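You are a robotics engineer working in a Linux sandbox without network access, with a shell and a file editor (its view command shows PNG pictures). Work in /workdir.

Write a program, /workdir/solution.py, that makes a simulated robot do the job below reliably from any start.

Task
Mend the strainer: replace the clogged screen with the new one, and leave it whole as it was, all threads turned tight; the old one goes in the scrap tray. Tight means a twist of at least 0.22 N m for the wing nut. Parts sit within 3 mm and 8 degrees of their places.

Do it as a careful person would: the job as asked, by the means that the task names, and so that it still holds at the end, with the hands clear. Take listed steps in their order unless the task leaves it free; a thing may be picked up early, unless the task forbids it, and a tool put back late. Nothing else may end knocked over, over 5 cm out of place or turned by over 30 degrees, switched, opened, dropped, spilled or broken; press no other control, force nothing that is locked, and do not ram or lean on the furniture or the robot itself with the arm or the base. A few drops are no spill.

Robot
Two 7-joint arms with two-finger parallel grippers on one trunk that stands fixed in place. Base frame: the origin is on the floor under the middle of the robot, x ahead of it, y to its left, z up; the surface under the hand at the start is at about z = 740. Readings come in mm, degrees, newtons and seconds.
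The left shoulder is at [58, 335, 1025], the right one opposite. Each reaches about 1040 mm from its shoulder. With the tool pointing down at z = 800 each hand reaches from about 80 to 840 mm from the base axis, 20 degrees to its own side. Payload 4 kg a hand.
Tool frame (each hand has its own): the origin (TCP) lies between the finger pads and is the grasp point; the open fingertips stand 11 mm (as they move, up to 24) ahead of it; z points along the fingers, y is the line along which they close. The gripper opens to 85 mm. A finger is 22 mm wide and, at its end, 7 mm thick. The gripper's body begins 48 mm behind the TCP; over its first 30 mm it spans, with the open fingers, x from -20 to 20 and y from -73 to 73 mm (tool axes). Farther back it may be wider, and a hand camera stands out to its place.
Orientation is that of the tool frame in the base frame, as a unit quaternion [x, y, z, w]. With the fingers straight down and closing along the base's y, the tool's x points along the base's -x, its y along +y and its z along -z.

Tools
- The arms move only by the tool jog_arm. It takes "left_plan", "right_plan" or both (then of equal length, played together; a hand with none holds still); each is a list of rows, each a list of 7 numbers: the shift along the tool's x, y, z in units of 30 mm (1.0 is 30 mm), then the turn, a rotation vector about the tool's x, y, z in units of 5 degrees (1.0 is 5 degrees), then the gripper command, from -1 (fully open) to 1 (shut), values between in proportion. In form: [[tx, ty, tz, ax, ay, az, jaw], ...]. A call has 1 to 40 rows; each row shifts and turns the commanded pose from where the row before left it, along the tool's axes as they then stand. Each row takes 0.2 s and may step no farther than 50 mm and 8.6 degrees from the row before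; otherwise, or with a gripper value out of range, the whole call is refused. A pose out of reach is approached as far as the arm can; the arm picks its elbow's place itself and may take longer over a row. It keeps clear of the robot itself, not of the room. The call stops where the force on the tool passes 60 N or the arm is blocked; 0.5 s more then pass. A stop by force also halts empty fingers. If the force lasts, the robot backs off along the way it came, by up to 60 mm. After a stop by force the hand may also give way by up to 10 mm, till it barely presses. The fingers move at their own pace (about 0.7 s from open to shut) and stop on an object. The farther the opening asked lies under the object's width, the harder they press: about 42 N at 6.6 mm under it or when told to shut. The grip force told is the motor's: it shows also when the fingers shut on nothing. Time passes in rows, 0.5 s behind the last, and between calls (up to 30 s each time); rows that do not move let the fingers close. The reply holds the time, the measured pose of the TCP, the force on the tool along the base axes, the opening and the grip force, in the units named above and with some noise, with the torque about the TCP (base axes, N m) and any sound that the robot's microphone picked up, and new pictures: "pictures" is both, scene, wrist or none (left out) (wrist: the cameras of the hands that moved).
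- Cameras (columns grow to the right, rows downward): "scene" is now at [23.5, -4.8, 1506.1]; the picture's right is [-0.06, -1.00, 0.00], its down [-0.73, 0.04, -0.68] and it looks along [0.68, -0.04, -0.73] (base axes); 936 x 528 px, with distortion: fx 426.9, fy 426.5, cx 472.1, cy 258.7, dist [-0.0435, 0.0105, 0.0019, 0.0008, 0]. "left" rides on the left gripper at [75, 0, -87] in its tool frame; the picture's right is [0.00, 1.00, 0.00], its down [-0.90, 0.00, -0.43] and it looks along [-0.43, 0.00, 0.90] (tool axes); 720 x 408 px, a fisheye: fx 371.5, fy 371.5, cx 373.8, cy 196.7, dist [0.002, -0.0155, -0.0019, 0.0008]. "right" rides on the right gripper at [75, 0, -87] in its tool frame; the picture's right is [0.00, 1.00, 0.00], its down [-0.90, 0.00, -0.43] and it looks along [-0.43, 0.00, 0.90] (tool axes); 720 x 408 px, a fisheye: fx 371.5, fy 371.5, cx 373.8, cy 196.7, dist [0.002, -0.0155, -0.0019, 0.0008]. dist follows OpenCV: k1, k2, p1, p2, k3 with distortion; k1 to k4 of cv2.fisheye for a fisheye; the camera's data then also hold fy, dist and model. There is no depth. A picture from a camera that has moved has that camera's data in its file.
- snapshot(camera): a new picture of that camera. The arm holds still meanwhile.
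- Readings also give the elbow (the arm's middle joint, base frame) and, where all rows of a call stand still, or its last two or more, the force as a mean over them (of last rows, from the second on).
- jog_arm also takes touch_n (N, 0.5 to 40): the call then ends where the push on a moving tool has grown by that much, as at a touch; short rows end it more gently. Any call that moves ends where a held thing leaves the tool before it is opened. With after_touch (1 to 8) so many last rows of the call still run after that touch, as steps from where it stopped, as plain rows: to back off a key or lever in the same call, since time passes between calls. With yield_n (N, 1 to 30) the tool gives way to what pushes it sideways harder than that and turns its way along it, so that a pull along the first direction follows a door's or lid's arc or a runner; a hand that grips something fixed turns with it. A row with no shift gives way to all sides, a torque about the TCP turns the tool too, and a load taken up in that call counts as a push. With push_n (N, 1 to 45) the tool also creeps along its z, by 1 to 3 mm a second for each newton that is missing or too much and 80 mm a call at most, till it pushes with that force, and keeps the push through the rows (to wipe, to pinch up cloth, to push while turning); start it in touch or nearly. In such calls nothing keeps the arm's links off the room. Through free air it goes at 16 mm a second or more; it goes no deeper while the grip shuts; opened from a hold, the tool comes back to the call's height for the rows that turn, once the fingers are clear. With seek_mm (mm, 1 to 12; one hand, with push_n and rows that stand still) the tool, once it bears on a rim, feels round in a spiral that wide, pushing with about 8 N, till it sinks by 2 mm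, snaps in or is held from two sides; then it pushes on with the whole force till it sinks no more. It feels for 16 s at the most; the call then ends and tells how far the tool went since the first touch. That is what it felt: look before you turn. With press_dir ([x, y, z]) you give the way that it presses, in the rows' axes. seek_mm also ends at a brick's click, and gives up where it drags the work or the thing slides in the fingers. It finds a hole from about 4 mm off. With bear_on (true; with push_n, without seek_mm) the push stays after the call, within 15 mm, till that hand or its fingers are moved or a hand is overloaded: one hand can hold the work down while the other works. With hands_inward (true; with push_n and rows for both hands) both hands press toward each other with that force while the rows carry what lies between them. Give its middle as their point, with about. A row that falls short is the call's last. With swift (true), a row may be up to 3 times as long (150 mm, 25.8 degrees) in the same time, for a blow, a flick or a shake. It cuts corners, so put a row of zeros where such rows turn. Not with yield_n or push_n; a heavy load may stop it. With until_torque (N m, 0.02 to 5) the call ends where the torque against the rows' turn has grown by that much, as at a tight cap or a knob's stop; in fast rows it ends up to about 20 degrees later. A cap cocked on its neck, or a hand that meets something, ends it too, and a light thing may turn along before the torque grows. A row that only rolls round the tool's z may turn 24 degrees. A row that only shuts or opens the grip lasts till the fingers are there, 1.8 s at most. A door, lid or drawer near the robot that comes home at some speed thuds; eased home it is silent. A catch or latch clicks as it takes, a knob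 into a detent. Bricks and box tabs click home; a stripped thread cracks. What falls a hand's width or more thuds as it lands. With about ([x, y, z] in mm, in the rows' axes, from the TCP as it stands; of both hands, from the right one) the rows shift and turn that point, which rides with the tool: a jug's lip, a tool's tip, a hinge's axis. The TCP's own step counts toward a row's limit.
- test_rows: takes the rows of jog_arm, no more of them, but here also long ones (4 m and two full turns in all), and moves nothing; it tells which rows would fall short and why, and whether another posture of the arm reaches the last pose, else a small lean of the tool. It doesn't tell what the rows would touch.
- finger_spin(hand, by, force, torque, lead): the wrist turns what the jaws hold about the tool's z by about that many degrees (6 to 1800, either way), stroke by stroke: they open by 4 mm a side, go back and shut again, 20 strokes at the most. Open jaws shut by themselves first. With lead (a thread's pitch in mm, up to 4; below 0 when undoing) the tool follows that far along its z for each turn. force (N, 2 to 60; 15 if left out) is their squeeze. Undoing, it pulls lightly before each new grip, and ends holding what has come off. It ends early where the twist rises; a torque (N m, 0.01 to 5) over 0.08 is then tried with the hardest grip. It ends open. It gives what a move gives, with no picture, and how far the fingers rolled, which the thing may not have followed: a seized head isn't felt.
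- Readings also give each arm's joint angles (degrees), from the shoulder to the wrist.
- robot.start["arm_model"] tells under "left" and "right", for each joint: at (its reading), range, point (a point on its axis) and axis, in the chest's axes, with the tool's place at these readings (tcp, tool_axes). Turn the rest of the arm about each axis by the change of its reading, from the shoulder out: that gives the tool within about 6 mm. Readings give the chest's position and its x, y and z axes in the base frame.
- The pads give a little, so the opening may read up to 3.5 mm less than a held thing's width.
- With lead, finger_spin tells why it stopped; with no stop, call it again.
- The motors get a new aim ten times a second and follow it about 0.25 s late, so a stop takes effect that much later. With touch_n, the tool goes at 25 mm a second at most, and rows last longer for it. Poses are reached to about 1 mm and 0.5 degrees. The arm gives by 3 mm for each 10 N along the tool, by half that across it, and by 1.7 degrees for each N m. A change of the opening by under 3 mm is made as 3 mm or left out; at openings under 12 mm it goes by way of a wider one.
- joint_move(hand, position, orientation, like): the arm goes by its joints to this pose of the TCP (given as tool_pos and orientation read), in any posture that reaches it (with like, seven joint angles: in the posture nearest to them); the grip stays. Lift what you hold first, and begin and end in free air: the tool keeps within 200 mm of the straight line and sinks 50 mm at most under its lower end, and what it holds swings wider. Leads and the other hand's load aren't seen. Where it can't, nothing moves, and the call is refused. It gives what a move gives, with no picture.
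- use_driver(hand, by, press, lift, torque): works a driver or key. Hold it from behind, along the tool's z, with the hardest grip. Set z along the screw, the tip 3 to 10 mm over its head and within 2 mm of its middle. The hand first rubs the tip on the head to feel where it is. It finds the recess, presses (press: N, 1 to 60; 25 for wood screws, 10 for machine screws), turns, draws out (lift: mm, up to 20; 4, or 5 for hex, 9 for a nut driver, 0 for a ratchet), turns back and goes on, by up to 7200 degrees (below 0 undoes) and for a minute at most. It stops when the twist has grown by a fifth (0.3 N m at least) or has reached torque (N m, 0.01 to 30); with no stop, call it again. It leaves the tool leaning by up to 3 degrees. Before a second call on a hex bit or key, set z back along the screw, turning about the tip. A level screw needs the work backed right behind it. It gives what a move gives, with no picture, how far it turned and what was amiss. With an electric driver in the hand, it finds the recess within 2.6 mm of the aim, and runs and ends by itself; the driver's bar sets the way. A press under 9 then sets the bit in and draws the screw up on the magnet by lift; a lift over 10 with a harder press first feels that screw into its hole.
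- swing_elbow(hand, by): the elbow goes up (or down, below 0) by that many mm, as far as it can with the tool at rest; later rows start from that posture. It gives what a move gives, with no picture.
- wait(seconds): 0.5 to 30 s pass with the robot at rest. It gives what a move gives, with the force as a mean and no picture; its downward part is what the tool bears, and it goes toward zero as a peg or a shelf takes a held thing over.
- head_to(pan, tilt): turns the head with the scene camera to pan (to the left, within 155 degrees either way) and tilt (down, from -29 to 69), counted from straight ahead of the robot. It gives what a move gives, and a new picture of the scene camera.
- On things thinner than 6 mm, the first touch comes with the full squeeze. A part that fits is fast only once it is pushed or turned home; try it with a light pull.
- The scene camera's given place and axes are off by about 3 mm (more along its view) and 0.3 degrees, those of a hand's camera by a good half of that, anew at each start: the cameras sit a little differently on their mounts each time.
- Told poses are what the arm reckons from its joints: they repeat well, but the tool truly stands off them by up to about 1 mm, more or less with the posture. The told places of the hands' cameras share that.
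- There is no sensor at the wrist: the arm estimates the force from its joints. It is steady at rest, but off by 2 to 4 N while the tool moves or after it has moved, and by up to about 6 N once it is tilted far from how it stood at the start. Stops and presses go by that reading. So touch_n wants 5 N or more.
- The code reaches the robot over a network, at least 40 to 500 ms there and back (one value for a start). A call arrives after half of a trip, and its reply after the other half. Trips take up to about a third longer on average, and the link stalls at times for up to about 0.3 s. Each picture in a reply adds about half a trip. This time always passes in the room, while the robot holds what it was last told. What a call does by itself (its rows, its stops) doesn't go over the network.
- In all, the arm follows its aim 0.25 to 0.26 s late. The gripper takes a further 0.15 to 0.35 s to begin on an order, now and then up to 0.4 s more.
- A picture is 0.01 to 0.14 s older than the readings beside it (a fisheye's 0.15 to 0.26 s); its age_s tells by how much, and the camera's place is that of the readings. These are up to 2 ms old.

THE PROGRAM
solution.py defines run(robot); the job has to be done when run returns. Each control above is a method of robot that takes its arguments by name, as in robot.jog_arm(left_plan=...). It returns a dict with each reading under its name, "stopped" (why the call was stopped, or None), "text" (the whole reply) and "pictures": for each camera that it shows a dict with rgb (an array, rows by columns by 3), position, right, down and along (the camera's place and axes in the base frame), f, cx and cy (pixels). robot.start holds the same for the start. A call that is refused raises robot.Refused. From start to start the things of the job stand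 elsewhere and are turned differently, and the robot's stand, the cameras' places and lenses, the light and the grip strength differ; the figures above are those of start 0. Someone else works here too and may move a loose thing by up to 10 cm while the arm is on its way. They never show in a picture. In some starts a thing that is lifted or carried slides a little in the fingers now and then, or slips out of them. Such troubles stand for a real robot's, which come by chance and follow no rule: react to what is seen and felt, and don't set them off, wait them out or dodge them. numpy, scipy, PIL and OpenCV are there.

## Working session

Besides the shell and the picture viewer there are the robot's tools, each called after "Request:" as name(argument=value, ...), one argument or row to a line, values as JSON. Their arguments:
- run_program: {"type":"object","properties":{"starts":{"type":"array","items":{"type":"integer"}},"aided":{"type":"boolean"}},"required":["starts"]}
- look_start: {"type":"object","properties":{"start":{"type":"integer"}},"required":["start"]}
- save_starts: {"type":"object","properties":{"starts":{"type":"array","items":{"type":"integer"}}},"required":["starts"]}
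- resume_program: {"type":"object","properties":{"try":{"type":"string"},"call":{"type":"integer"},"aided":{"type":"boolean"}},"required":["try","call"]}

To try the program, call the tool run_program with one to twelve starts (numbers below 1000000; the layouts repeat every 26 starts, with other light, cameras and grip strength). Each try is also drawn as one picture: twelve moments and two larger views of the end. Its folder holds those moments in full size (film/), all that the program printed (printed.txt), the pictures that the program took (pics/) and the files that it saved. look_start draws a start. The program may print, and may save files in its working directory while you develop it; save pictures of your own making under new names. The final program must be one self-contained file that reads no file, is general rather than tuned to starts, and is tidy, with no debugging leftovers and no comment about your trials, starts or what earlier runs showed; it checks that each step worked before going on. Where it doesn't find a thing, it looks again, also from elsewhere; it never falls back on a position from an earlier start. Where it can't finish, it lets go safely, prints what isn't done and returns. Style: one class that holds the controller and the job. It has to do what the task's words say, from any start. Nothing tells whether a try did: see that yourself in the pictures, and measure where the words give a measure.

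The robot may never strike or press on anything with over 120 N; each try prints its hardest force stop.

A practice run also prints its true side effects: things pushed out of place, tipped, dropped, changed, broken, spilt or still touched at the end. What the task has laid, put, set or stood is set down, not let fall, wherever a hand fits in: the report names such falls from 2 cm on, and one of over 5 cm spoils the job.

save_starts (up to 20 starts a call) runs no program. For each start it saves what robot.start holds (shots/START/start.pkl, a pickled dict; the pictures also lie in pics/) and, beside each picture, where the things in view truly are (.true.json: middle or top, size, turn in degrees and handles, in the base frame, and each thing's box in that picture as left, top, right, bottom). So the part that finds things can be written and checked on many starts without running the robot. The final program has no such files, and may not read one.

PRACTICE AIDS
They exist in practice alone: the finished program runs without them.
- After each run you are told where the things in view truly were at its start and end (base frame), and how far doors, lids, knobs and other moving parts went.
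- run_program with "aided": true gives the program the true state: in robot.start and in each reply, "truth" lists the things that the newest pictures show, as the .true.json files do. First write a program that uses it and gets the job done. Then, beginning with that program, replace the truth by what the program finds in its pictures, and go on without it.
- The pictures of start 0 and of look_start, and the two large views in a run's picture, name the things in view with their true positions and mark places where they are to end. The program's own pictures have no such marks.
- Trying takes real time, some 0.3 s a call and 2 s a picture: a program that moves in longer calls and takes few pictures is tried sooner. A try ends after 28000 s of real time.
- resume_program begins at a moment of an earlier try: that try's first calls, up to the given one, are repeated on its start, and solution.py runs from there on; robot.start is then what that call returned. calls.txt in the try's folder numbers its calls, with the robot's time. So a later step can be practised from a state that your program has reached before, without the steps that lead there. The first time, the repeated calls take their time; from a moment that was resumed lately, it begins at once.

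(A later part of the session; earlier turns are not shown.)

```bash
cd /workdir; ls; ls dev; wc -l dev/*.py; cat dev/mk.sh; cat dev/lg.sh
```

```text
__pycache__
dev
pics
runs
shots
solution.py
start0
v
base.py
dv.py
e1.py
e10.py
e2.py
e3.py
e4.py
e5.py
e6.py
e7.py
e8.py
e9.py
job.py
job_v1.py
lg.sh
mk.sh
mkres.py
mont.py
t_c.py
t_cal.py
t_cal2.py
t_cal3.py
t_n0.py
t_n1.py
t_o.py
t_s.py
t_s2.py
vis.py
vis_v1.py
wrap.py
x.py
    72 dev/base.py
    42 dev/dv.py
    20 dev/e1.py
    14 dev/e10.py
    20 dev/e2.py
    17 dev/e3.py
    45 dev/e4.py
    34 dev/e5.py
    35 dev/e6.py
    22 dev/e7.py
    16 dev/e8.py
    35 dev/e9.py
   738 dev/job.py
   672 dev/job_v1.py
    14 dev/mkres.py
    22 dev/mont.py
    28 dev/t_c.py
    19 dev/t_cal.py
    26 dev/t_cal2.py
    21 dev/t_cal3.py
    12 dev/t_n0.py
    26 dev/t_n1.py
     8 dev/t_o.py
    13 dev/t_s.py
    11 dev/t_s2.py
   227 dev/vis.py
   221 dev/vis_v1.py
    83 dev/wrap.py
     4 dev/x.py
  2517 total
#!/bin/bash
# mk.sh dev [extra] | mk.sh final
cd /workdir
if [ "$1" = final ]; then cat dev/vis.py dev/job.py > solution.py; else cat dev/vis.py dev/job.py dev/wrap.py $2 > solution.py; fi
python3 -m py_compile solution.py && wc -l solution.py
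#!/bin/bash
# lg.sh run_dir [sed range] : compact log
sed -n "${2:-1,\$}p" $1/log.txt | sed 's/ J=\[[^]]*\]//; s/  */ /g; s/\[ /[/g' | cut -c1-${3:-200}
```

```bash
cd /workdir; cat dev/vis.py
```

```text
import itertools
from collections import namedtuple

import cv2
import numpy as np
from scipy.spatial.transform import Rotation

UP = np.array([0.0, 0.0, 1.0])
TABLE = 740.0
CAMERA_DATA = ("position", "right", "down", "along", "f", "fy", "cx", "cy", "dist", "model")

Shape = namedtuple("Shape", "tint height radius solids rims likely side", defaults=[1])
Sighting = namedtuple("Sighting", "foot axes score")


def turn(degrees):
    """The rotation matrix (or matrices) of a rotation vector in degrees."""
    return Rotation.from_rotvec(np.asarray(degrees, float), degrees=True).as_matrix()


def heading(vector):
    """The direction of a vector seen from above, in degrees."""
    return np.degrees(np.arctan2(vector[1], vector[0]))


def circle(radius, height, x=0.0, y=0.0, count=36):
    """Corners of a level circle, anticlockwise from above."""
    angle = np.arange(count) * 2 * np.pi / count
    return np.column_stack([x + radius * np.cos(angle), y + radius * np.sin(angle), np.full(count, float(height))])


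def drum(radius, low, high, x=0.0, y=0.0):
    """Corners of an upright cylinder."""
    return np.vstack([circle(radius, low, x, y), circle(radius, high, x, y)])


def block(xs, ys, zs):
    """Corners of a box."""
    return np.array(list(itertools.product(xs, ys, zs)), float)


def dashes(corners, count):
    """Short strokes, evenly spread along a closed polygon: an array of pairs of points."""
    loop = np.vstack([corners, corners[:1]])
    run = np.concatenate([[0], np.cumsum(np.linalg.norm(np.diff(loop, axis=0), axis=1))])
    marks = np.linspace(0, run[-1], count, endpoint=False)[:, None] + [0.1, 0.9]
    return np.stack([np.interp(marks, run, loop[:, axis]) for axis in range(3)], -1)


def rim(radius, height, side, weight, x=0.0):
    """A level circle that shows as an edge; side is 1 if it is brighter inside, -1 if darker, 0 if either."""
    return dashes(circle(radius, height, x, count=180), 36), side, weight


WING = [(7, 4), (12.5, 4), (21.7, 12.5), (21.9, 21), (20.5, 23.7), (13.5, 23.7), (12, 22.3), (7, 12)]
STUD_OFFSET = 62.0
SHAPES = {
    "nut": Shape("yellow", 12.0, 23.0,
                 [np.vstack([circle(9.5, 0), circle(9.2, 12)])]
                 + [np.array([(s * r, y, z) for r, z in WING for y in (-2.75, 2.75)]) for s in (1, -1)], [], 0.35),
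    "ring": Shape("red", 9.0, 20.0, [drum(19.5, 0, 9)], [rim(13.2, 9, -1, 0.5)], 0.4),
    "new screen": Shape("bright", 87.0, 20.0, [drum(19.4, 0, 74.5), drum(12.4, 74, 86.5)],
                    [rim(10, 87, -1, 2.0), rim(19.4, 74, 0, 0.7)], 0.28),
    "housing": Shape("bright", 110.0, 74.0,
                     [drum(27.1, 86, 107), drum(24, 0, 110), block((-55, 55), (-8, 8), (88, 101))]
                     + [drum(11.1, 86, 110, x) for x in (STUD_OFFSET, -STUD_OFFSET)],
                     [rim(24.1, 110, 0, 1.0), rim(27.1, 107, 0, 0.7)]
                     + [rim(r, 110, side, weight, x) for x in (STUD_OFFSET, -STUD_OFFSET)
                        for r, side, weight in ((11.1, 1, 0.8), (6.0, 0, 0.3))], 0.3),
    "tray": Shape("yellow", 35.0, 92.0,
                  [np.vstack([drum(10, 0, 35, x, y) for x in (-65, 65) for y in (-45, 45)])], [], 0.45),
}
SHAPES["old screen"] = SHAPES["new screen"]._replace(side=0)


def project(pic, points):
    """Pixels at which a picture shows points of the base frame."""
    local = (points - pic["position"]) @ np.array([pic["right"], pic["down"], pic["along"]]).T
    x, y, z = local[..., 0], local[..., 1], np.maximum(local[..., 2], 1e-3)
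    k = pic["dist"]
    if pic["model"] == "fisheye":
        radius = np.hypot(x, y) + 1e-9
        angle = np.arctan2(radius, z)
        a2 = angle * angle
        scale = angle * (1 + a2 * (k[0] + a2 * (k[1] + a2 * (k[2] + a2 * k[3])))) / radius
        u, v = x * scale, y * scale
    else:
        x, y = x / z, y / z
        r2 = np.minimum(x * x + y * y, 3.0)
        scale = 1 + r2 * (k[0] + r2 * (k[1] + r2 * k[4]))
        u = x * scale + 2 * k[2] * x * y + k[3] * (r2 + 2 * x * x)
        v = y * scale + 2 * k[3] * x * y + k[2] * (r2 + 2 * y * y)
    return np.stack([pic["f"] * u + pic["cx"], pic["fy"] * v + pic["cy"]], -1)


def sample(image, pixels):
    """Values of an image between its pixels; zero outside it."""
    flat = pixels.reshape(-1, 2).astype(np.float32)
    values = cv2.remap(image, np.resize(flat, (len(flat) // 1024 + 1, 1024, 2)), None, cv2.INTER_LINEAR)
    return values.reshape(-1, *image.shape[2:])[:len(flat)].reshape(*pixels.shape[:-1], *image.shape[2:])


def tint(pic, name):
    """How bright, yellow or red each pixel is, with the camera's colour cast taken out."""
    if name not in pic:
        rgb = pic["rgb"].astype(np.float32)
        coarse = cv2.resize(rgb, None, fx=0.125, fy=0.125, interpolation=cv2.INTER_AREA).reshape(-1, 3) + 1
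        cast = np.median(coarse / coarse.mean(1, keepdims=True), 0)
        weights = {"bright": (1 / 3, 1 / 3, 1 / 3), "yellow": (0.5, 0.5, -1), "red": (1, -2, 1)}[name]
        pic[name] = rgb @ (np.array(weights) / cast).astype(np.float32)
    return pic[name]


def slopes(pic, name, blur=1.0):
    """The gradient of a tint, scaled so that a faint edge is about 1 at any blur."""
    if (name, blur) not in pic:
        smooth = cv2.GaussianBlur(tint(pic, name), (0, 0), blur) * ((blur + 0.5) / 48)
        pic[name, blur] = np.dstack([cv2.Sobel(smooth, cv2.CV_32F, 1, 0), cv2.Sobel(smooth, cv2.CV_32F, 0, 1)])
    return pic[name, blur]


def silhouette(pic, solids, foot, axes):
    """Strokes along the outline of convex solids as the picture shows them, in the solids' own frame."""
    pixels = [project(pic, foot + solid @ axes.T).astype(np.float32) for solid in solids]
    hulls = [cv2.convexHull(p, clockwise=True, returnPoints=False)[:, 0] for p in pixels]
    outlines = [p[hull] for p, hull in zip(pixels, hulls)]
    lengths = np.array([cv2.arcLength(outline, True) + 1 for outline in outlines])
    strokes = []
    for index, count in enumerate(np.ceil(120 * lengths / lengths.sum()).astype(int)):
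        others = outlines[:index] + outlines[index + 1:]
        own = dashes(solids[index][hulls[index]], count)
        middles = project(pic, foot + own.mean(1) @ axes.T)
        strokes.append(own[[all(cv2.pointPolygonTest(o, tuple(m), True) < -0.3 for o in others) for m in middles]])
    return np.concatenate(strokes)


def edge_match(pic, gradient, strokes, side):
    """How well strokes lie on edges of that side, up to 1."""
    pixels = project(pic, strokes)
    along = pixels[..., 1, :] - pixels[..., 0, :]
    slope = sample(gradient, pixels.mean(-2))
    length = np.linalg.norm(along, axis=-1) + 1e-9
    inward = (slope[..., 0] * along[..., 1] - slope[..., 1] * along[..., 0]) / length
    across = np.abs(slope[..., 0] * along[..., 0] + slope[..., 1] * along[..., 1]) / length
    return ((side * inward if side else np.abs(inward) - across) / (np.hypot(inward, across) + 1)).mean(-1)


def climb(score, counts, rounds):
    """The best steps along several ways: a grid of so many steps either side, then ever finer ones."""
    best, step = np.zeros(len(counts)), 1.0
    for _ in range(rounds):
        grid = best + step * np.array(list(itertools.product(*[np.arange(-n, n + 1) for n in counts])))
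        values = np.concatenate([score(part) for part in np.array_split(grid, len(grid) // 1000 + 1)])
        best, step, counts = grid[np.argmax(values)], step * 0.6, np.minimum(counts, 1)
    return best, float(values.max())


def shifts(reach, step, *directions):
    """Ways for a fit: so far along each direction, in such steps."""
    return [(np.r_[step * np.asarray(d, float), 0, 0, 0], int(np.ceil(reach / step))) for d in directions]


def spins(reach, step, *directions):
    """Ways for a fit: so many degrees about each direction, in such steps."""
    return [(np.r_[0, 0, 0, step * np.asarray(d, float)], int(np.ceil(reach / step))) for d in directions]


def level(reach, step):
    """Ways for a fit of a part whose height is known."""
    return shifts(reach, step, (1, 0, 0), (0, 1, 0))


def fit(pic, kind, foot, axes, ways, fine=True):
    """Moves a part's model along the given ways till its edges lie on those of the picture."""
    shape = SHAPES[kind]
    steps, counts = np.array([way for way, _ in ways]), np.array([count for _, count in ways])
    pivot = shape.height * UP
    top = foot + axes @ pivot
    blur = max(1.0, round(1.2 * np.linalg.norm(steps[0, :3]) * pic["f"] / np.linalg.norm(top - pic["position"])) / 2)
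    for blur, rounds in ((blur, 3), (1.0, 7))[:1 + fine]:
        gradient = slopes(pic, shape.tint, blur)
        cues = [(silhouette(pic, shape.solids, top - axes @ pivot, axes), shape.side, 1.0)]
        if axes[:, 2] @ (pic["position"] - top) > 0:
            cues += shape.rims

        def score(grid):
            moves = grid @ steps
            turned = (turn(moves[:, 3:]) @ axes).transpose(0, 2, 1)[:, None]
            return sum(weight * edge_match(pic, gradient, (strokes - pivot) @ turned + (top + moves[:, :3])[:, None, None], side)
                       for strokes, side, weight in cues) / sum(weight for _, _, weight in cues)

        best, value = climb(score, counts, rounds)
        top, axes = top + (best @ steps)[:3], turn((best @ steps)[3:]) @ axes
        steps, counts = steps / 2, np.minimum(counts, 1)
    return Sighting(top - axes @ pivot, axes, value)


def scan(pic, kind, rests, area):
    """All that looks like a part within an area, the likeliest first. A rest is a foot's height and axes."""
    shape = SHAPES[kind]
    tile = 30.0 if kind != "tray" else 60.0
    image = cv2.GaussianBlur(tint(pic, shape.tint), (0, 0), 1.5)
    around = block(*[np.linspace(-tile, tile, 11)] * 2, [0])
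    found = []
    for height, axes in rests:
        middle = axes[:, 2] * shape.height / 2
        for foot in block(*[np.arange(low, high + tile / 2, tile) for low, high in area], [height]):
            if np.ptp(sample(image, project(pic, foot + middle + around))) > 20:
                found.append(fit(pic, kind, foot, axes, level(tile / 2, tile / 10), fine=False))
    distinct = []
    for rough in sorted(found, key=lambda seen: -seen.score):
        if len(distinct) < 8 and all(np.linalg.norm(rough.foot - other.foot) > 15 for other in distinct):
            distinct.append(rough)
    ways = level(3, 1.5) + spins(16 * (len(rests) > 1), 4, UP)
    return sorted((fit(pic, kind, seen.foot, seen.axes, ways) for seen in distinct), key=lambda seen: -seen.score)


def blanked(pic, solid):
    """A picture with a solid's place in it painted grey."""
    hull = cv2.convexHull(project(pic, solid).astype(np.int32))
    camera = {key: pic[key] for key in CAMERA_DATA}
    return dict(camera, rgb=cv2.fillConvexPoly(pic["rgb"].copy(), hull, np.median(pic["rgb"], (0, 1)).tolist()))


def upright(height, step=180):
    """Rests of a part that stands at a height, turned every so many degrees."""
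    return [(height, turn(yaw * UP)) for yaw in range(0, 180, step)]
```

```bash
cd /workdir; sed -n 1,420p dev/job.py
```

```text
# The hand. A pose is x, y, z of the TCP, then yaw (never wrapped), pitch and roll in degrees.

DOWN = np.diag([-1.0, 1.0, -1.0])
SIDES = {"left": 1, "right": -1}
YAW_RANGE = {"left": (-5, 305), "right": (-305, 5)}
WING_YAW = {"left": 90.0, "right": -270.0}
FULLY_OPEN = 85.0

Grip = namedtuple("Grip", "height depth open shut width lead")
GRIPS = {
    "nut": Grip(height=7.0, depth=5.0, open=54, shut=0, width=18.5, lead=16),
    "ring": Grip(height=5.5, depth=3.7, open=56, shut=37, width=37, lead=16),
    "new screen": Grip(height=62.0, depth=14.0, open=60, shut=0, width=38.5, lead=22),
    "old screen": Grip(height=62.0, depth=14.0, open=60, shut=0, width=38.5, lead=22),
    "housing": Grip(height=98.0, depth=20.0, open=85, shut=0, width=53.5, lead=94),
}
SEAT_HEIGHT = {"nut": 162.0, "ring": 127.0, "new screen": 52.0, "old screen": 52.0, "housing": 52.0}
BASE = [block((-58, 58), (-44, 44), (0, 15)), block((-84, 84), (-16, 16), (0, 52)), drum(30, 0, 52), drum(12, 0, 68),
        drum(6, 0, 182, STUD_OFFSET), drum(6, 0, 182, -STUD_OFFSET)]
PITCH = 1.25
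THREAD_LENGTH = 8.0
WING_LAG = 15.0
TIGHT_TORQUE = 0.55
CARRY_HEIGHT = TABLE + 120
WORK_AREA = ((330, 830), (-520, 520))
VIEWPOINTS = [None, (-110, 0), (-60, 170), (-60, -170), (-260, 150), (-260, -150), (-20, 60), (-20, -60)]
FOUND = 0.5
SURE = 0.12
NUDGES = [(0, 0), (0, 0), (1.5, 0), (-1.5, 0), (0, 1.5), (0, -1.5)]
ATTEMPTS = 7
MAX_STROKES = 24
NUTS = ("left nut", "right nut")
CELL = 2.0
MAP_ORIGIN = np.array([0.0, -900.0])


def kind_of(name):
    return "nut" if name.endswith("nut") else name


def orientation(pose):
    """The tool's axes at a pose (or poses)."""
    yaw, pitch, roll = np.moveaxis(np.asarray(pose, float)[..., 3:], -1, 0)
    return turn(yaw[..., None] * UP) @ turn(np.stack([roll, -pitch, 0 * yaw], -1)) @ DOWN


def as_pose(position, axes, near):
    """The pose with these axes whose yaw is nearest to the given one."""
    swing = Rotation.align_vectors([axes[:, 2]], [-UP])[0]
    yaw = nearest(heading(-swing.inv().apply(axes[:, 0])), near, 360)
    roll, pitch, _ = turn(-yaw * UP) @ swing.as_rotvec(degrees=True)
    return np.r_[position, yaw, -pitch, roll]


def nearest(angle, near, period):
    """The angle, give or take whole periods, that is nearest to another."""
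    return near + (angle - near + period / 2) % period - period / 2


def raised(pose, by):
    return pose + np.r_[0, 0, by, 0, 0, 0]


def at_least(pose, height):
    return raised(pose, max(0.0, height - pose[2]))


def fingertip(opening):
    """How far the fingertips stand ahead of the TCP."""
    return float(np.interp(opening, [0, 19, 39, 54, 70, 85], [24.0, 24.4, 22.7, 20.1, 16.3, 11.1]))


def grip_pose(kind, foot, yaw, tilt):
    """The pose at which the pads meet an upright part at its gripping height."""
    grip = GRIPS[kind]
    pose = np.r_[foot + grip.height * UP, yaw, tilt]
    pose[:3] -= (fingertip(grip.width) - grip.depth) * orientation(pose)[:, 2]
    return pose


def hand_points(opening):
    """Points on the lower side of the fingers, the gripper's body and the camera, in the tool's frame."""
    tip, half = fingertip(opening), opening / 2
    fingers = [block((-wide, 0, wide), side * (half + np.linspace(0, out, 4)), [tip - back])
               for side in (1, -1) for back, wide, out in ((0, 11, 7), (15, 11, 13), (30, 17, 24), (42, 19, 33))]
    return np.vstack(fingers + [block(np.linspace(-20, 20, 5), np.linspace(-1, 1, 15) * (half + 35), [-48]),
                                circle(34, -78), circle(48, -78),
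                                block(np.linspace(45, 100, 7), np.linspace(-54, 54, 12), [-72])])


def pad_strokes():
    """Strokes round the grey side faces of the fully open pads, in the tool's frame."""
    corners = np.array([[[11, y - 2.55, -25.6], [11, y + 2.55, -25.6], [11, y + 2.55, 8.6], [11, y - 2.55, 8.6]]
                        for y in (46.82, -46.82)])
    sides = (np.roll(corners, -1, 1) - corners)[:, :, None, None]
    marks = np.linspace(0.2, 0.8, 8)[:, None, None] + np.array([-0.01, 0.01])[:, None]
    return (corners[:, :, None, None] + sides * marks).reshape(-1, 2, 3)


def cells(points):
    """Where points lie in a map of the table, as column and row."""
    return np.rint((points[..., :2] - MAP_ORIGIN) / CELL).astype(np.int32)


def solids_of(name, part):
    return [part.foot + solid @ part.axes.T for solid in SHAPES[kind_of(name)].solids]


def lowest(heights, points, poses):
    """The least TCP height at which points of the tool's frame clear a height map, for each pose."""
    offsets = points @ orientation(poses).transpose(0, 2, 1)
    where = np.clip(cells(offsets + poses[:, None, :3]), 0, np.array(heights.shape[::-1]) - 1)
    return (heights[where[..., 1], where[..., 0]] - offsets[..., 2]).max(1)


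class StrainerMender:
    """Drives the robot and mends the strainer. A check that fails raises RuntimeError."""

    def __init__(self, robot):
        self.robot = robot
        self.state = dict(robot.start)
        self.aim, self.opening, self.mount, self.arms = {}, {}, {}, {}
        for hand, side in SIDES.items():
            self.aim[hand] = self.measured(hand, side * (150 - self.state[f"{hand}_joint angles"][6]))
            self.opening[hand] = FULLY_OPEN
            pic, axes = robot.start["pictures"][hand], orientation(self.aim[hand])
            self.mount[hand] = (axes.T @ (pic["position"] - self.aim[hand][:3]),
                                np.array([pic["right"], pic["down"], pic["along"]]) @ axes)
            model = robot.start["arm_model"][hand]
            joints = np.array(model["point"])
            links = np.linalg.norm(np.diff(np.vstack([joints[1::2], model["tcp"]]), axis=0), axis=1)
            self.arms[hand] = (np.r_[joints[0, :2], joints[1, 2]] + robot.start["chest position"], links[:2].sum(), links[2])
        self.hand = "left"
        self.held = None
        self.parts, self.seats, self.nut_hands = {}, {}, {}
        self.base = None
        self.scene_bias = np.zeros(3)

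    # Moving the hand in use

    def measured(self, hand=None, near=None):
        hand = hand or self.hand
        axes = Rotation.from_quat(self.state[f"{hand}_orientation"]).as_matrix()
        return as_pose(self.state[f"{hand}_tool_pos"], axes, self.aim[hand][3] if near is None else near)

    def width(self):
        return self.state[f"{self.hand}_grip_width"]

    def still(self, count=1):
        return [[0, 0, 0, 0, 0, 0, 1 - 2 * self.opening[self.hand] / FULLY_OPEN]] * count

    def rows_to(self, goal, step=40.0):
        """Rows from the present aim to a pose, which becomes the aim."""
        start, self.aim[self.hand] = self.aim[self.hand], goal
        way = goal - start
        count = int(np.ceil(max(np.linalg.norm(way[:3]) / step, (abs(way[3]) + np.linalg.norm(way[4:])) / 8, 1)))
        poses = np.linspace(start, goal, count + 1)
        axes = orientation(poses)
        return [[*(a.T @ way[:3] / count / 30), *(Rotation.from_matrix(a.T @ b).as_rotvec(degrees=True) / 5), self.still()[0][6]]
                for a, b in zip(axes, axes[1:])]

    def rows_rolling(self, yaw, step=22.5):
        """Rows that roll the tool about its own axis till it has this yaw."""
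        start = self.aim[self.hand]
        by = yaw - start[3]
        self.aim[self.hand] = np.r_[start[:3], yaw, turn(-by * UP)[:2, :2] @ start[4:]]
        count = int(np.ceil(abs(by) / step))
        return [[0, 0, 0, 0, 0, -by / count / 5, self.still()[0][6]] for _ in range(count)]

    def rows_gripping(self, opening):
        self.opening[self.hand] = opening
        return self.still()

    def jog(self, rows, **guard):
        """Plays rows, and tells whether the guard (touch_n or until_torque) ended them."""
        for first in range(0, len(rows), 40):
            plan = [[float(value) for value in row] for row in rows[first:first + 40]]
            reply = self.robot.jog_arm(**{f"{self.hand}_plan": plan}, **guard)
            self.state.update(reply)
            if reply["stopped"] or "out of reach" in reply["text"]:
                self.aim[self.hand] = self.measured(near=self.yaw_by_wrist())
                reason = reply["stopped"] or "a pose was out of reach"
                if guard and "asked" in reason:
                    return True
                raise RuntimeError(reason)
        return False

    def yaw_by_wrist(self):
        """The yaw as the joints tell it, well enough to count whole turns."""
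        return SIDES[self.hand] * (150 - self.state[f"{self.hand}_joint angles"][6])

    def settle(self, goal, step=40.0, **guard):
        """Goes to a pose in free air and corrects till the readings agree with it."""
        for _ in range(4):
            miss = self.measured() - goal
            off = np.repeat([np.hypot(*miss[:2]) > 0.6, abs(miss[2]) > 1.0, np.abs(miss[3:]).max() > 0.7], [2, 1, 3])
            if not off.any():
                break
            if np.array_equal(self.aim[self.hand], goal):
                self.aim[self.hand] = goal + 0.6 * miss * off
            if self.jog(self.rows_to(goal, step) + self.still(), **guard):
                return True
        return False

    def reach_left(self, hand, poses):
        """How many mm the arm could still stretch at each pose."""
        shoulder, arm_length, hand_length = self.arms[hand]
        wrists = poses[..., :3] - hand_length * orientation(poses)[..., 2]
        return arm_length - np.linalg.norm(wrists - shoulder, axis=-1)

    def height_map(self, margin, without=()):
        """How high the known things stand over each cell of the table, widened by a margin."""
        solids = [self.base.foot + solid @ self.base.axes.T for solid in BASE] if self.base else []
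        solids += [s for name, part in self.parts.items() if name not in without for s in solids_of(name, part)]
        heights = np.full((900, 600), TABLE, np.float32)
        for solid in sorted(solids, key=lambda s: s[:, 2].max()):
            cv2.fillConvexPoly(heights, cv2.convexHull(cells(solid)), float(solid[:, 2].max()))
        size = 2 * int(margin / CELL) + 1
        return cv2.dilate(heights, cv2.getStructuringElement(cv2.MORPH_ELLIPSE, (size, size)))

    def travel(self, goal):
        """Goes to a pose by the lowest way that keeps the hand and its load clear of everything."""
        start = self.aim[self.hand] = self.measured()
        points = hand_points(self.opening[self.hand])
        if self.held:
            points = np.vstack([points] + solids_of(*self.held))
        heights = np.maximum(self.height_map(10, self.held[:1] if self.held else ()) + 8, CARRY_HEIGHT)
        near_start, near_goal = (np.r_[min(pose[0], 520), pose[1:]] for pose in (start, goal))
        routes = []
        for stops in ([], [near_goal], [near_start], [near_start, near_goal]):
            route = [start]
            for begin, end in zip([start] + stops, stops + [goal]):
                height = lowest(heights, points, np.linspace(begin, end, 60)).max()
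                route += [at_least(begin, height), at_least(end, height)]
            route.append(goal)
            spare = self.reach_left(self.hand, np.linspace(route[:-1], route[1:], 12).reshape(-1, 6)).min()
            routes.append((100 * max(0, 3 - spare) + 15 * len(stops) + max(pose[2] for pose in route[1:]), route))
        route = min(routes, key=lambda entry: entry[0])[1]
        rows = []
        for pose in route[1:]:
            if np.abs(pose - self.aim[self.hand]).max() > 0.01:
                rows += self.rows_to(pose, 25.0 if self.held else 40.0) + self.still()
        self.jog(rows)

    def park(self):
        goal = np.r_[300, 430 * SIDES[self.hand], 1080, self.aim[self.hand][3], 0, 0]
        if np.abs(self.measured() - goal).max() > 8:
            self.travel(goal)

    def use(self, hand):
        if hand != self.hand:
            self.park()
            self.hand = hand

    # Seeing

    def look(self):
        """A picture from the hand in use, placed by the tool's readings and the calibrated mount."""
        pic = dict(self.robot.snapshot(camera=self.hand)["pictures"][self.hand])
        pose = self.measured()
        place, axes = self.mount[self.hand]
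        pic["position"] = pose[:3] + orientation(pose) @ place
        pic["right"], pic["down"], pic["along"] = axes @ orientation(pose).T
        return pic

    def overview(self):
        pic = dict(self.robot.snapshot(camera="scene")["pictures"]["scene"])
        pic["position"] = pic["position"] + self.scene_bias
        return pic

    def calibrate(self):
        """Finds where the hand's camera really sits from how it sees the pads."""
        self.jog(self.rows_gripping(FULLY_OPEN))
        for x, y, pitch in ((400, 300, -15), (380, 200, -20), (450, 350, 0)):
            self.travel(np.r_[x, y * SIDES[self.hand], 1000, 0, pitch, 0])
            pic, pose = self.look(), self.measured()
            shift, score = climb(lambda grid: edge_match(
                pic, slopes(pic, "bright"), pose[:3] + (pad_strokes() - 0.6 * grid[:, None, None]) @ orientation(pose).T, 1),
                (9, 8, 11), 9)
            if score > 0.6:
                place, axes = self.mount[self.hand]
                self.mount[self.hand] = (place + 0.6 * shift, axes)
                return
        raise RuntimeError(f"the {self.hand} camera could not be calibrated")

    def views(self, around, first):
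        """Pictures of the table, one after another: from the head and from the hands at several places."""
        for offset in VIEWPOINTS[first:] + VIEWPOINTS[:first]:
            if offset is None:
                self.park()
                yield self.overview()
            else:
                x, y = np.clip(around[:2] + offset, (300, -420), (620, 420))
                self.use("left" if y > 0 else "right")
                self.travel(np.r_[x, y, 1040, 0, 10 if x > 540 else 0, 0])
                yield self.look()

    def without_yellow(self, pic):
        """The picture with the known yellow things painted out, so that they aren't taken for another."""
        for name, part in self.parts.items():
            if SHAPES[kind_of(name)].tint == "yellow":
                solid = np.vstack(solids_of(name, part))
                pic = blanked(pic, (solid[:, None] + block(*[(-8, 8)] * 3)).reshape(-1, 3))
        return pic

    def sight(self, pic, name, reach, spin=0, margin=0.0):
        """Fits a part near where it is thought to be, and notes what is found."""
        part, kind = self.parts[name], kind_of(name)
        seen = fit(pic, kind, part.foot, part.axes, level(reach, max(reach / 10, 1)) + spins(spin, 4, UP))
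        if seen.score < SHAPES[kind].likely + margin:
            return None
        self.parts[name] = seen
        return seen

    def sight_seated(self, pic, name):
        """Sees how high a part is over its seat and how it is turned, and notes what is found."""
        seat, kind = self.seats[name], kind_of(name)
        half = min(GRIPS[kind].lead, 48) / 2
        seen = fit(pic, kind, seat.foot + half * UP, seat.axes,
                   shifts(half + 2, 1, UP) + shifts(1, 1, pic["right"]) + spins({"nut": 90, "housing": 6}.get(kind, 0), 6, UP))
        if seen.score < SHAPES[kind].likely:
            return None
        self.parts[name] = seen
        return seen

    def find_strainer(self):
        """Finds two nuts a stud spacing apart, then measures each from near."""
        for pic in self.views(np.mean(WORK_AREA, 1), 0):
            nuts = scan(self.without_yellow(pic), "nut", upright(TABLE + SEAT_HEIGHT["nut"], 30), WORK_AREA)
            pairs = [pair for pair in itertools.combinations(nuts, 2)
                     if abs(np.linalg.norm(pair[0].foot - pair[1].foot) - 2 * STUD_OFFSET) < 7 and pair[1].score > 0.45]
            if pairs:
                left, right = sorted(max(pairs, key=lambda pair: pair[1].score), key=lambda nut: -nut.foot[1])
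                known = dict(self.parts)
                self.note_strainer(left, right)
                if self.measure_nut("right nut") and self.measure_nut("left nut"):
                    self.note_strainer(self.parts["left nut"], self.parts["right nut"])
                    if pic["model"] != "fisheye":
                        self.scene_bias = np.r_[(self.base.foot - (left.foot + right.foot) / 2)[:2], 0]
                    return
                self.parts = known
        raise RuntimeError("the strainer was not found")

    def note_strainer(self, left, right):
        foot = np.r_[(left.foot + right.foot)[:2] / 2, TABLE]
        self.base = Sighting(foot, turn(heading(left.foot - right.foot) * UP), 1.0)
        self.seats = {name: self.base._replace(foot=foot + SEAT_HEIGHT[name] * UP)
                      for name in ("housing", "ring", "old screen", "new screen")}
        self.seats.update({"left nut": left, "right nut": right})
        self.parts.update({name: seat for name, seat in self.seats.items() if name != "new screen"})

    def measure_nut(self, name):
        """Looks at a seated nut from well above it, then from just above it."""
        for above, reach, spin in ((75, 30, 24), (38, 5, 12)):
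            self.nut_hands[name] = max(SIDES, key=lambda hand: self.reach_left(hand, np.r_[self.parts[name].foot, 0, 0, 0]))
            self.use(self.nut_hands[name])
            self.jog(self.rows_gripping(GRIPS["nut"].open))
            pose = grip_pose("nut", self.parts[name].foot + above * UP, WING_YAW[self.hand], (0, 0))
            self.travel(self.leaned(pose, pose[2] + 10))
            if not self.sight(self.look(), name, reach, spin, SURE):
                return False
        return True

    def leaned(self, pose, height):
        """An upright pose, leaned just enough for the arm to reach that height over it."""
        outward = turn(-pose[3] * UP)[:2, :2] @ (pose[:2] - self.arms[self.hand][0][:2])
        for lean in np.arange(0, 25, 0.2):
            tilt = lean * outward / np.linalg.norm(outward)
            if self.reach_left(self.hand, np.r_[pose[:2], height, pose[3], tilt]) > 5:
                break
        return np.r_[pose[:4], tilt]

    def search(self, name, first=0):
        """Finds a part anew, on its seat under the hand or anywhere on the table."""
        kind = kind_of(name)
        last = self.parts.pop(name, None)
        here = self.measured()[:3]
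        if name in self.seats and np.linalg.norm((here - self.seats[name].foot)[:2]) < 40:
            if self.sight_seated(self.look(), name):
                return
        rests = upright(TABLE, {"nut": 30, "housing": 15, "tray": 20}.get(kind, 180))
        for pic in self.views(last.foot if last else np.mean(WORK_AREA, 1), first):
            for seen in scan(self.without_yellow(pic) if SHAPES[kind].tint == "yellow" else pic, kind, rests, WORK_AREA):
                taken = any(np.linalg.norm((seen.foot - part.foot)[:2]) < 30 for part in self.parts.values())
                if seen.score > FOUND and not taken:
                    self.parts[name] = seen
                    return
        raise RuntimeError(f"the {name} was not found")

    def on_strainer(self, name):
        return self.parts[name].foot[2] > TABLE + 40

    def rise_over_seat(self, name):
        return self.parts[name].foot[2] - self.seats[name].foot[2]

    # Picking and placing

    def free_spot(self, name):
        """A bare place on the near side of the table where a part can wait."""
        taken = (self.height_map(0, [name]) > TABLE).astype(np.uint8)
        room = CELL * cv2.distanceTransform(1 - taken, cv2.DIST_L2, 5)
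        source = self.parts[name]
        spots = block(np.arange(390, 540, 10), self.base.foot[1] + np.arange(-260, 261, 10), [TABLE])
        column, row = cells(spots).T
        cost = 5 * np.maximum(0, SHAPES[kind_of(name)].radius + 85 - room[row, column]) + np.linalg.norm(spots - source.foot, axis=1)
        return Sighting(spots[np.argmin(cost)], turn(heading(source.axes[:, 0]) * UP), 1.0)

    def grip_options(self, name, hand, tilt, place, maps):
        """Yaws at which the hand could hold a part at a place, with what each costs."""
        kind = kind_of(name)
        low, high = YAW_RANGE[hand]
        period = 180 if kind in ("nut", "housing") else 15
        first = heading(place.axes[:, 0]) + (WING_LAG if kind == "nut" else 0)
        yaws = np.arange(nearest(first, low + period / 2 - 10, period), high + 10, period)
        poses = np.array([grip_pose(kind, place.foot, yaw, tilt) for yaw in yaws])
        spare = self.reach_left(hand, np.array([self.hover(kind, pose) for pose in poses]))
        points = hand_points(GRIPS[kind].open)
        tight, roomy = (lowest(heights, points, poses) > poses[:, 2] + 1 for heights in maps)
```

```bash
cd /workdir; sed -n 420,740p dev/job.py
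```

```text
        tight, roomy = (lowest(heights, points, poses) > poses[:, 2] + 1 for heights in maps)
        return yaws, 1000 * tight + 60 * roomy + 1000 * (spare < 5) + np.maximum(0, 30 - spare)

    def hover(self, kind, pose):
        """The pose over a grip from which the hand looks at the part, and to which it lifts it."""
        return at_least(raised(pose, GRIPS[kind].lead + (8 if kind == "nut" else 20)), CARRY_HEIGHT + fingertip(0) + GRIPS[kind].height - GRIPS[kind].depth)

    def choose_grip(self, name, goal):
        """The hand, its tilt and its yaws at both ends that suit carrying a part to a goal."""
        kind = kind_of(name)
        places = (self.parts[name], goal)
        without = [name, "tray"] if kind == "old screen" else [name]
        maps = [self.height_map(margin, without) for margin in (4, 14)]
        if kind == "nut":
            hand = self.nut_hands[name]
            self.use(hand)
            ways = [(hand, self.stud_pose(name, WING_YAW[hand] + WING_LAG)[4:])]
        else:
            pitches = {"housing": (-20, -25), "ring": (0, -5, -10)}.get(kind, (0, -10, -20, -30))
            ways = [(hand, (pitch, 0)) for hand in SIDES for pitch in pitches]
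        choices = []
        for hand, tilt in ways:
            (begins, first), (ends, second) = (self.grip_options(name, hand, tilt, place, maps) for place in places)
            if kind == "nut":
                ends, second = np.array([WING_YAW[hand] + WING_LAG]), np.zeros(1)
            cost = (first[:, None] + second + 0.1 * np.abs(begins[:, None] - ends) + 0.02 * np.abs(begins[:, None])
                    + 0.5 * abs(tilt[0]) + 5 * (hand != self.hand))
            i, j = np.unravel_index(np.argmin(cost), cost.shape)
            choices.append((cost[i, j], hand, tilt, begins[i], ends[j]))
        cost, *choice = min(choices, key=lambda entry: entry[0])
        if cost >= 1000:
            raise RuntimeError(f"no grip reaches the {name}")
        return choice

    def pick(self, name, goal):
        """Takes a part and lifts it; gives the yaw at which to set it down."""
        kind, grip = kind_of(name), GRIPS[kind_of(name)]
        spin = 12 * (kind in ("nut", "housing"))
        hand, tilt, yaw, final_yaw = self.choose_grip(name, goal)
        self.use(hand)
        self.jog(self.rows_gripping(grip.open))
        offset = yaw - heading(self.parts[name].axes[:, 0])

        def pose():
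            part = self.parts[name]
            return grip_pose(kind, part.foot, nearest(heading(part.axes[:, 0]) + offset, yaw, 360), tilt)

        self.travel(self.hover(kind, pose()))
        if not self.sight(self.look(), name, 5 if self.on_strainer(name) else 20, spin, SURE):
            raise RuntimeError("it is not where it was")
        self.jog(self.rows_to(np.r_[pose()[:2], self.aim[hand][2], pose()[3:]]) + self.still())
        if self.settle(pose(), 5, touch_n=8) or not self.sight(self.look(), name, 4, spin):
            raise RuntimeError("the fingers did not get round it")
        self.settle(pose())
        self.jog(self.rows_gripping(grip.shut) + self.still())
        self.note_held(name, self.parts[name])
        self.lift()
        return final_yaw

    def note_held(self, name, part):
        pose = self.measured()
        axes = orientation(pose)
        self.held = name, Sighting(axes.T @ (part.foot - pose[:3]), axes.T @ part.axes, part.score)

    def held_part(self):
        """Where the part in the hand is, by the tool's readings."""
        pose, part = self.measured(), self.held[1]
        return Sighting(pose[:3] + orientation(pose) @ part.foot, orientation(pose) @ part.axes, part.score)

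    def holding(self):
        return bool(self.held) and abs(self.width() - GRIPS[kind_of(self.held[0])].width) < 3.5

    def check_held(self):
        if not self.holding():
            raise RuntimeError("it is not in the fingers")

    def lift(self):
        self.check_held()
        self.jog(self.rows_to(raised(self.aim[self.hand], GRIPS[kind_of(self.held[0])].lead), 5))
        self.check_held()

    def measure_held(self, pic):
        """Sees how far the part has slid in the fingers."""
        name, part = self.held[0], self.held_part()
        kind = kind_of(name)
        closing = orientation(self.measured())[:, 1]
        seen = fit(pic, kind, part.foot, part.axes,
                   shifts(10, 1, UP) + shifts(1, 1, closing) + spins(6 * (kind in ("nut", "housing")), 2, part.axes[:, 2]))
        if seen.score < SHAPES[kind].likely:
            raise RuntimeError("it is not seen in the fingers")
        self.note_held(name, seen)

    def placing_pose(self, goal, square):
        """The pose that stands the held part upright on a goal; if square, also turned as the goal is."""
        pose, part = self.measured(), self.held_part()
        change = Rotation.align_vectors([UP], [part.axes[:, 2]])[0].as_matrix()
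        if square:
            change = turn(nearest(heading(goal.axes[:, 0]) - heading(part.axes[:, 0]), 0, 180) * UP) @ change
        return as_pose(goal.foot - change @ (part.foot - pose[:3]), change @ orientation(pose), pose[3])

    def bring(self, goal, yaw):
        """Carries the held part to just over a goal."""
        kind = kind_of(self.held[0])
        pose = np.r_[self.aim[self.hand][:3], yaw, self.aim[self.hand][4:]]
        pose[:3] = goal.foot - orientation(pose) @ self.held[1].foot
        self.travel(self.hover(kind, pose))
        self.check_held()

    def lower(self, pose, stages):
        """Lowers the held part by touch, by way of these heights; tells how far over the pose it ended."""
        kind = kind_of(self.held[0])
        touch = 8 if kind == "housing" else 5
        self.jog(self.rows_to(np.r_[pose[:2], self.aim[self.hand][2], pose[3:]]) + self.still())
        if not any(self.settle(raised(pose, above), 5, touch_n=touch) for above in stages):
            self.jog(self.rows_to(raised(pose, -0.5 if kind == "ring" else -6), 2) + self.still(), touch_n=touch)
        return self.measured()[2] - pose[2]

    def release(self, height):
        """Opens the fingers, and gives a picture of the part from a little higher."""
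        name, part = self.held[0], self.held_part()
        self.parts[name] = Sighting(np.r_[part.foot[:2], height], turn(heading(part.axes[:, 0]) * UP), part.score)
        self.held = None
        self.jog(self.rows_gripping(GRIPS[kind_of(name)].open) + self.still() + self.rows_to(raised(self.aim[self.hand], 30), 10)
                 + self.still())
        return self.look()

    def set_down(self, goal):
        """Stands the held part on the table or in the tray, and sees that it stands."""
        name = self.held[0]
        pose = self.placing_pose(goal, False)
        if self.lower(pose, [10]) > 14 and self.lower(pose, [10]) > 14:
            raise RuntimeError("something is in its way")
        if not self.sight(self.release(goal.foot[2]), name, 6, 8 * (kind_of(name) in ("nut", "housing"))):
            raise RuntimeError("it is not seen where it was set down")

    def insert(self, goal):
        """Lowers the held part onto its seat, feeling round if it lands high, and sees that it sits."""
        name = self.held[0]
        kind, lead = kind_of(name), GRIPS[kind_of(name)].lead
        height = self.aim[self.hand][2]
        for nudge in NUDGES:
            pic = self.look()
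            self.measure_held(pic)
            if kind == "ring" and self.sight(pic, "new screen", 3):
                goal = goal._replace(foot=np.r_[self.parts["new screen"].foot[:2], goal.foot[2]])
            pose = self.placing_pose(goal, kind == "housing") + np.r_[nudge, 0, 0, 0, 0]
            if self.lower(pose, [lead, 48] if lead > 48 else [lead]) < 5:
                break
            self.jog(self.rows_to(at_least(self.aim[self.hand], height), 5) + self.still())
            self.check_held()
        else:
            raise RuntimeError("it does not go down onto its seat")
        seen = self.sight_seated(self.release(goal.foot[2]), name)
        if not seen or seen.foot[2] > goal.foot[2] + 3:
            raise RuntimeError("it is not seen on its seat")

    def let_go(self):
        """Leaves the hand empty and clear, setting down what it still holds."""
        if self.holding():
            try:
                spot = self.free_spot(self.held[0])
                self.bring(spot, self.aim[self.hand][3])
                self.set_down(spot)
            except RuntimeError:
                if self.holding():
                    self.lower(self.placing_pose(self.held_part()._replace(foot=np.r_[self.held_part().foot[:2], TABLE]), False), [10])
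        opening = GRIPS[kind_of(self.held[0])].open if self.held else GRIPS["nut"].open
        self.held = None
        self.jog(self.rows_gripping(max(self.opening[self.hand], opening)))
        self.jog(self.rows_to(raised(self.aim[self.hand], 30 if self.aim[self.hand][2] < 950 else 0), 10) + self.still())

    # The wing nuts

    def stud_pose(self, name, yaw, foot=None):
        """The grip on a nut that is on its stud, with the lean that this stud needs."""
        seat = self.seats[name].foot
        tilt = self.leaned(np.r_[seat, yaw, 0, 0], seat[2] + 60)[4:]
        return grip_pose("nut", seat if foot is None else foot, yaw, tilt)

    def reach_nut(self, name, yaw):
        """Brings the open fingers down round a nut on its stud, and sees it there."""
        self.use(self.nut_hands[name])
        self.jog(self.rows_gripping(GRIPS["nut"].open))
        pose = self.stud_pose(name, yaw, self.parts[name].foot)
        self.travel(at_least(pose, self.seats[name].foot[2] + 58))
        if self.settle(pose, 5, touch_n=8):
            raise RuntimeError("the fingers did not get round it")
        return self.read_nut(name)

    def read_nut(self, name):
        if not self.sight_seated(self.look(), name):
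            raise RuntimeError("it is not seen on its stud")
        return self.parts[name]

    def grip_nut(self, name, yaw):
        """Rolls the open fingers to a yaw and centres them on the nut; gives the rows that grip it."""
        self.jog(self.rows_rolling(yaw))
        self.settle(self.stud_pose(name, yaw, self.parts[name].foot))
        return self.rows_gripping(GRIPS["nut"].shut)

    def unscrew(self, name):
        """Turns a nut up by half turns till a light pull lifts it."""
        home = WING_YAW[self.nut_hands[name]]
        nut = self.reach_nut(name, home + WING_LAG)
        for _ in range(MAX_STROKES):
            wings = nearest(heading(nut.axes[:, 0]), home + 60, 180)
            self.jog(self.grip_nut(name, wings + WING_LAG) + self.rows_rolling(home + 180 + WING_LAG) + self.still())
            before, stroke_end = self.measured(), self.aim[self.hand]
            rise = min(self.rise_over_seat(name) + PITCH * (home + 180 - wings) / 360, THREAD_LENGTH)
            self.note_held(name, Sighting(self.seats[name].foot + rise * UP, turn(home * UP), nut.score))
            self.jog(self.rows_to(raised(stroke_end, 4)) + self.still())
            if self.measured()[2] - before[2] > 1:
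                self.lift()
                return
            self.held = None
            self.jog(self.rows_to(stroke_end) + self.still() + self.rows_gripping(GRIPS["nut"].open)
                     + self.rows_rolling(home + WING_LAG) + self.still())
            nut = self.read_nut(name)
        raise RuntimeError("it does not come off")

    def tighten(self, name):
        """Turns a nut down by half turns till it is seated and its wings push back."""
        home = WING_YAW[self.nut_hands[name]]
        nut = self.reach_nut(name, home - WING_LAG)
        for stroke in range(MAX_STROKES):
            wings = nearest(heading(nut.axes[:, 0]), home + 120, 180)
            rise = self.rise_over_seat(name)
            if stroke > 6 and rise > THREAD_LENGTH - 1:
                self.set_aside(name)
                raise RuntimeError("it does not take the thread")
            self.jog(self.grip_nut(name, wings - WING_LAG) + self.rows_to(raised(self.aim[self.hand], -1.2 * (rise > 2)))
                     + self.rows_rolling(wings - WING_LAG - 8))
            stopped = self.jog(self.rows_rolling(home - WING_LAG, 22.5 if rise > 2.5 else 8), until_torque=TIGHT_TORQUE)
            stop_yaw = self.measured()[3]
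            self.jog(self.rows_gripping(GRIPS["nut"].open) + self.rows_rolling(home - WING_LAG) + self.still())
            nut = self.read_nut(name)
            wings_bore = nearest(heading(nut.axes[:, 0]) - stop_yaw, 20, 180) > WING_LAG + 7
            if stopped and wings_bore and self.rise_over_seat(name) < 2:
                return
        raise RuntimeError("it does not turn tight")

    # The job

    def prepare(self):
        for hand in ("right", "left"):
            self.hand = hand
            self.calibrate()
            self.park()
        self.state.update(self.robot.head_to(pan=3, tilt=52))
        self.search("tray")
        self.find_strainer()
        self.search("tray")
        self.search("new screen")

    def set_aside(self, name):
        if self.on_strainer(name):
            spot = self.free_spot(name)
            if kind_of(name) == "nut":
                self.unscrew(name)
                self.bring(spot, WING_YAW[self.hand] + WING_LAG)
            else:
                self.bring(spot, self.pick(name, spot))
            self.set_down(spot)

    def scrap(self, name):
        def floor():
            return self.parts["tray"]._replace(foot=self.parts["tray"].foot + 4 * UP)

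        if "tray" not in self.parts:
            self.search("tray")
        self.bring(floor(), self.pick(name, floor()))
        if not self.sight(self.look(), "tray", 20, 8):
            del self.parts["tray"]
            raise RuntimeError("the tray is not where it was")
        self.set_down(floor())

    def install(self, name, rise=0.0):
        if not self.on_strainer(name) or self.rise_over_seat(name) > rise + 3:
            goal = self.seats[name]._replace(foot=self.seats[name].foot + rise * UP)
            self.bring(goal, self.pick(name, goal))
            self.insert(goal)

    def fasten(self, name):
        self.install(name, THREAD_LENGTH)
        self.tighten(name)

    def persist(self, action, name):
        """Does a step with a part; after any trouble it lets go, finds the part again and starts over."""
        for attempt in range(ATTEMPTS):
            try:
                if attempt:
                    self.search(name, attempt // 2)
                return action(name)
            except RuntimeError as trouble:
                print(f"Trouble with the {name}: {trouble}.")
                self.let_go()
        raise RuntimeError(f"the {name} could not be handled")

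    def steps(self):
        return [("set aside", self.set_aside, name) for name in NUTS + ("housing", "ring")] \
            + [("scrap", self.scrap, "old screen")] \
            + [("fit", self.install, name) for name in ("new screen", "ring", "housing")] \
            + [(words, self.fasten, name) for words in ("screw on", "retighten") for name in NUTS]

    def mend(self):
        steps = self.steps()
        try:
            if not self.base:
                self.prepare()
            while steps:
                self.persist(*steps[0][1:])
                del steps[0]
        except (RuntimeError, self.robot.Refused) as trouble:
            print(f"Stopped: {trouble}. Not done: {', '.join(f'{words} the {name}' for words, _, name in steps)}.")
        self.park()


def run(robot):
    StrainerMender(robot).mend()
```

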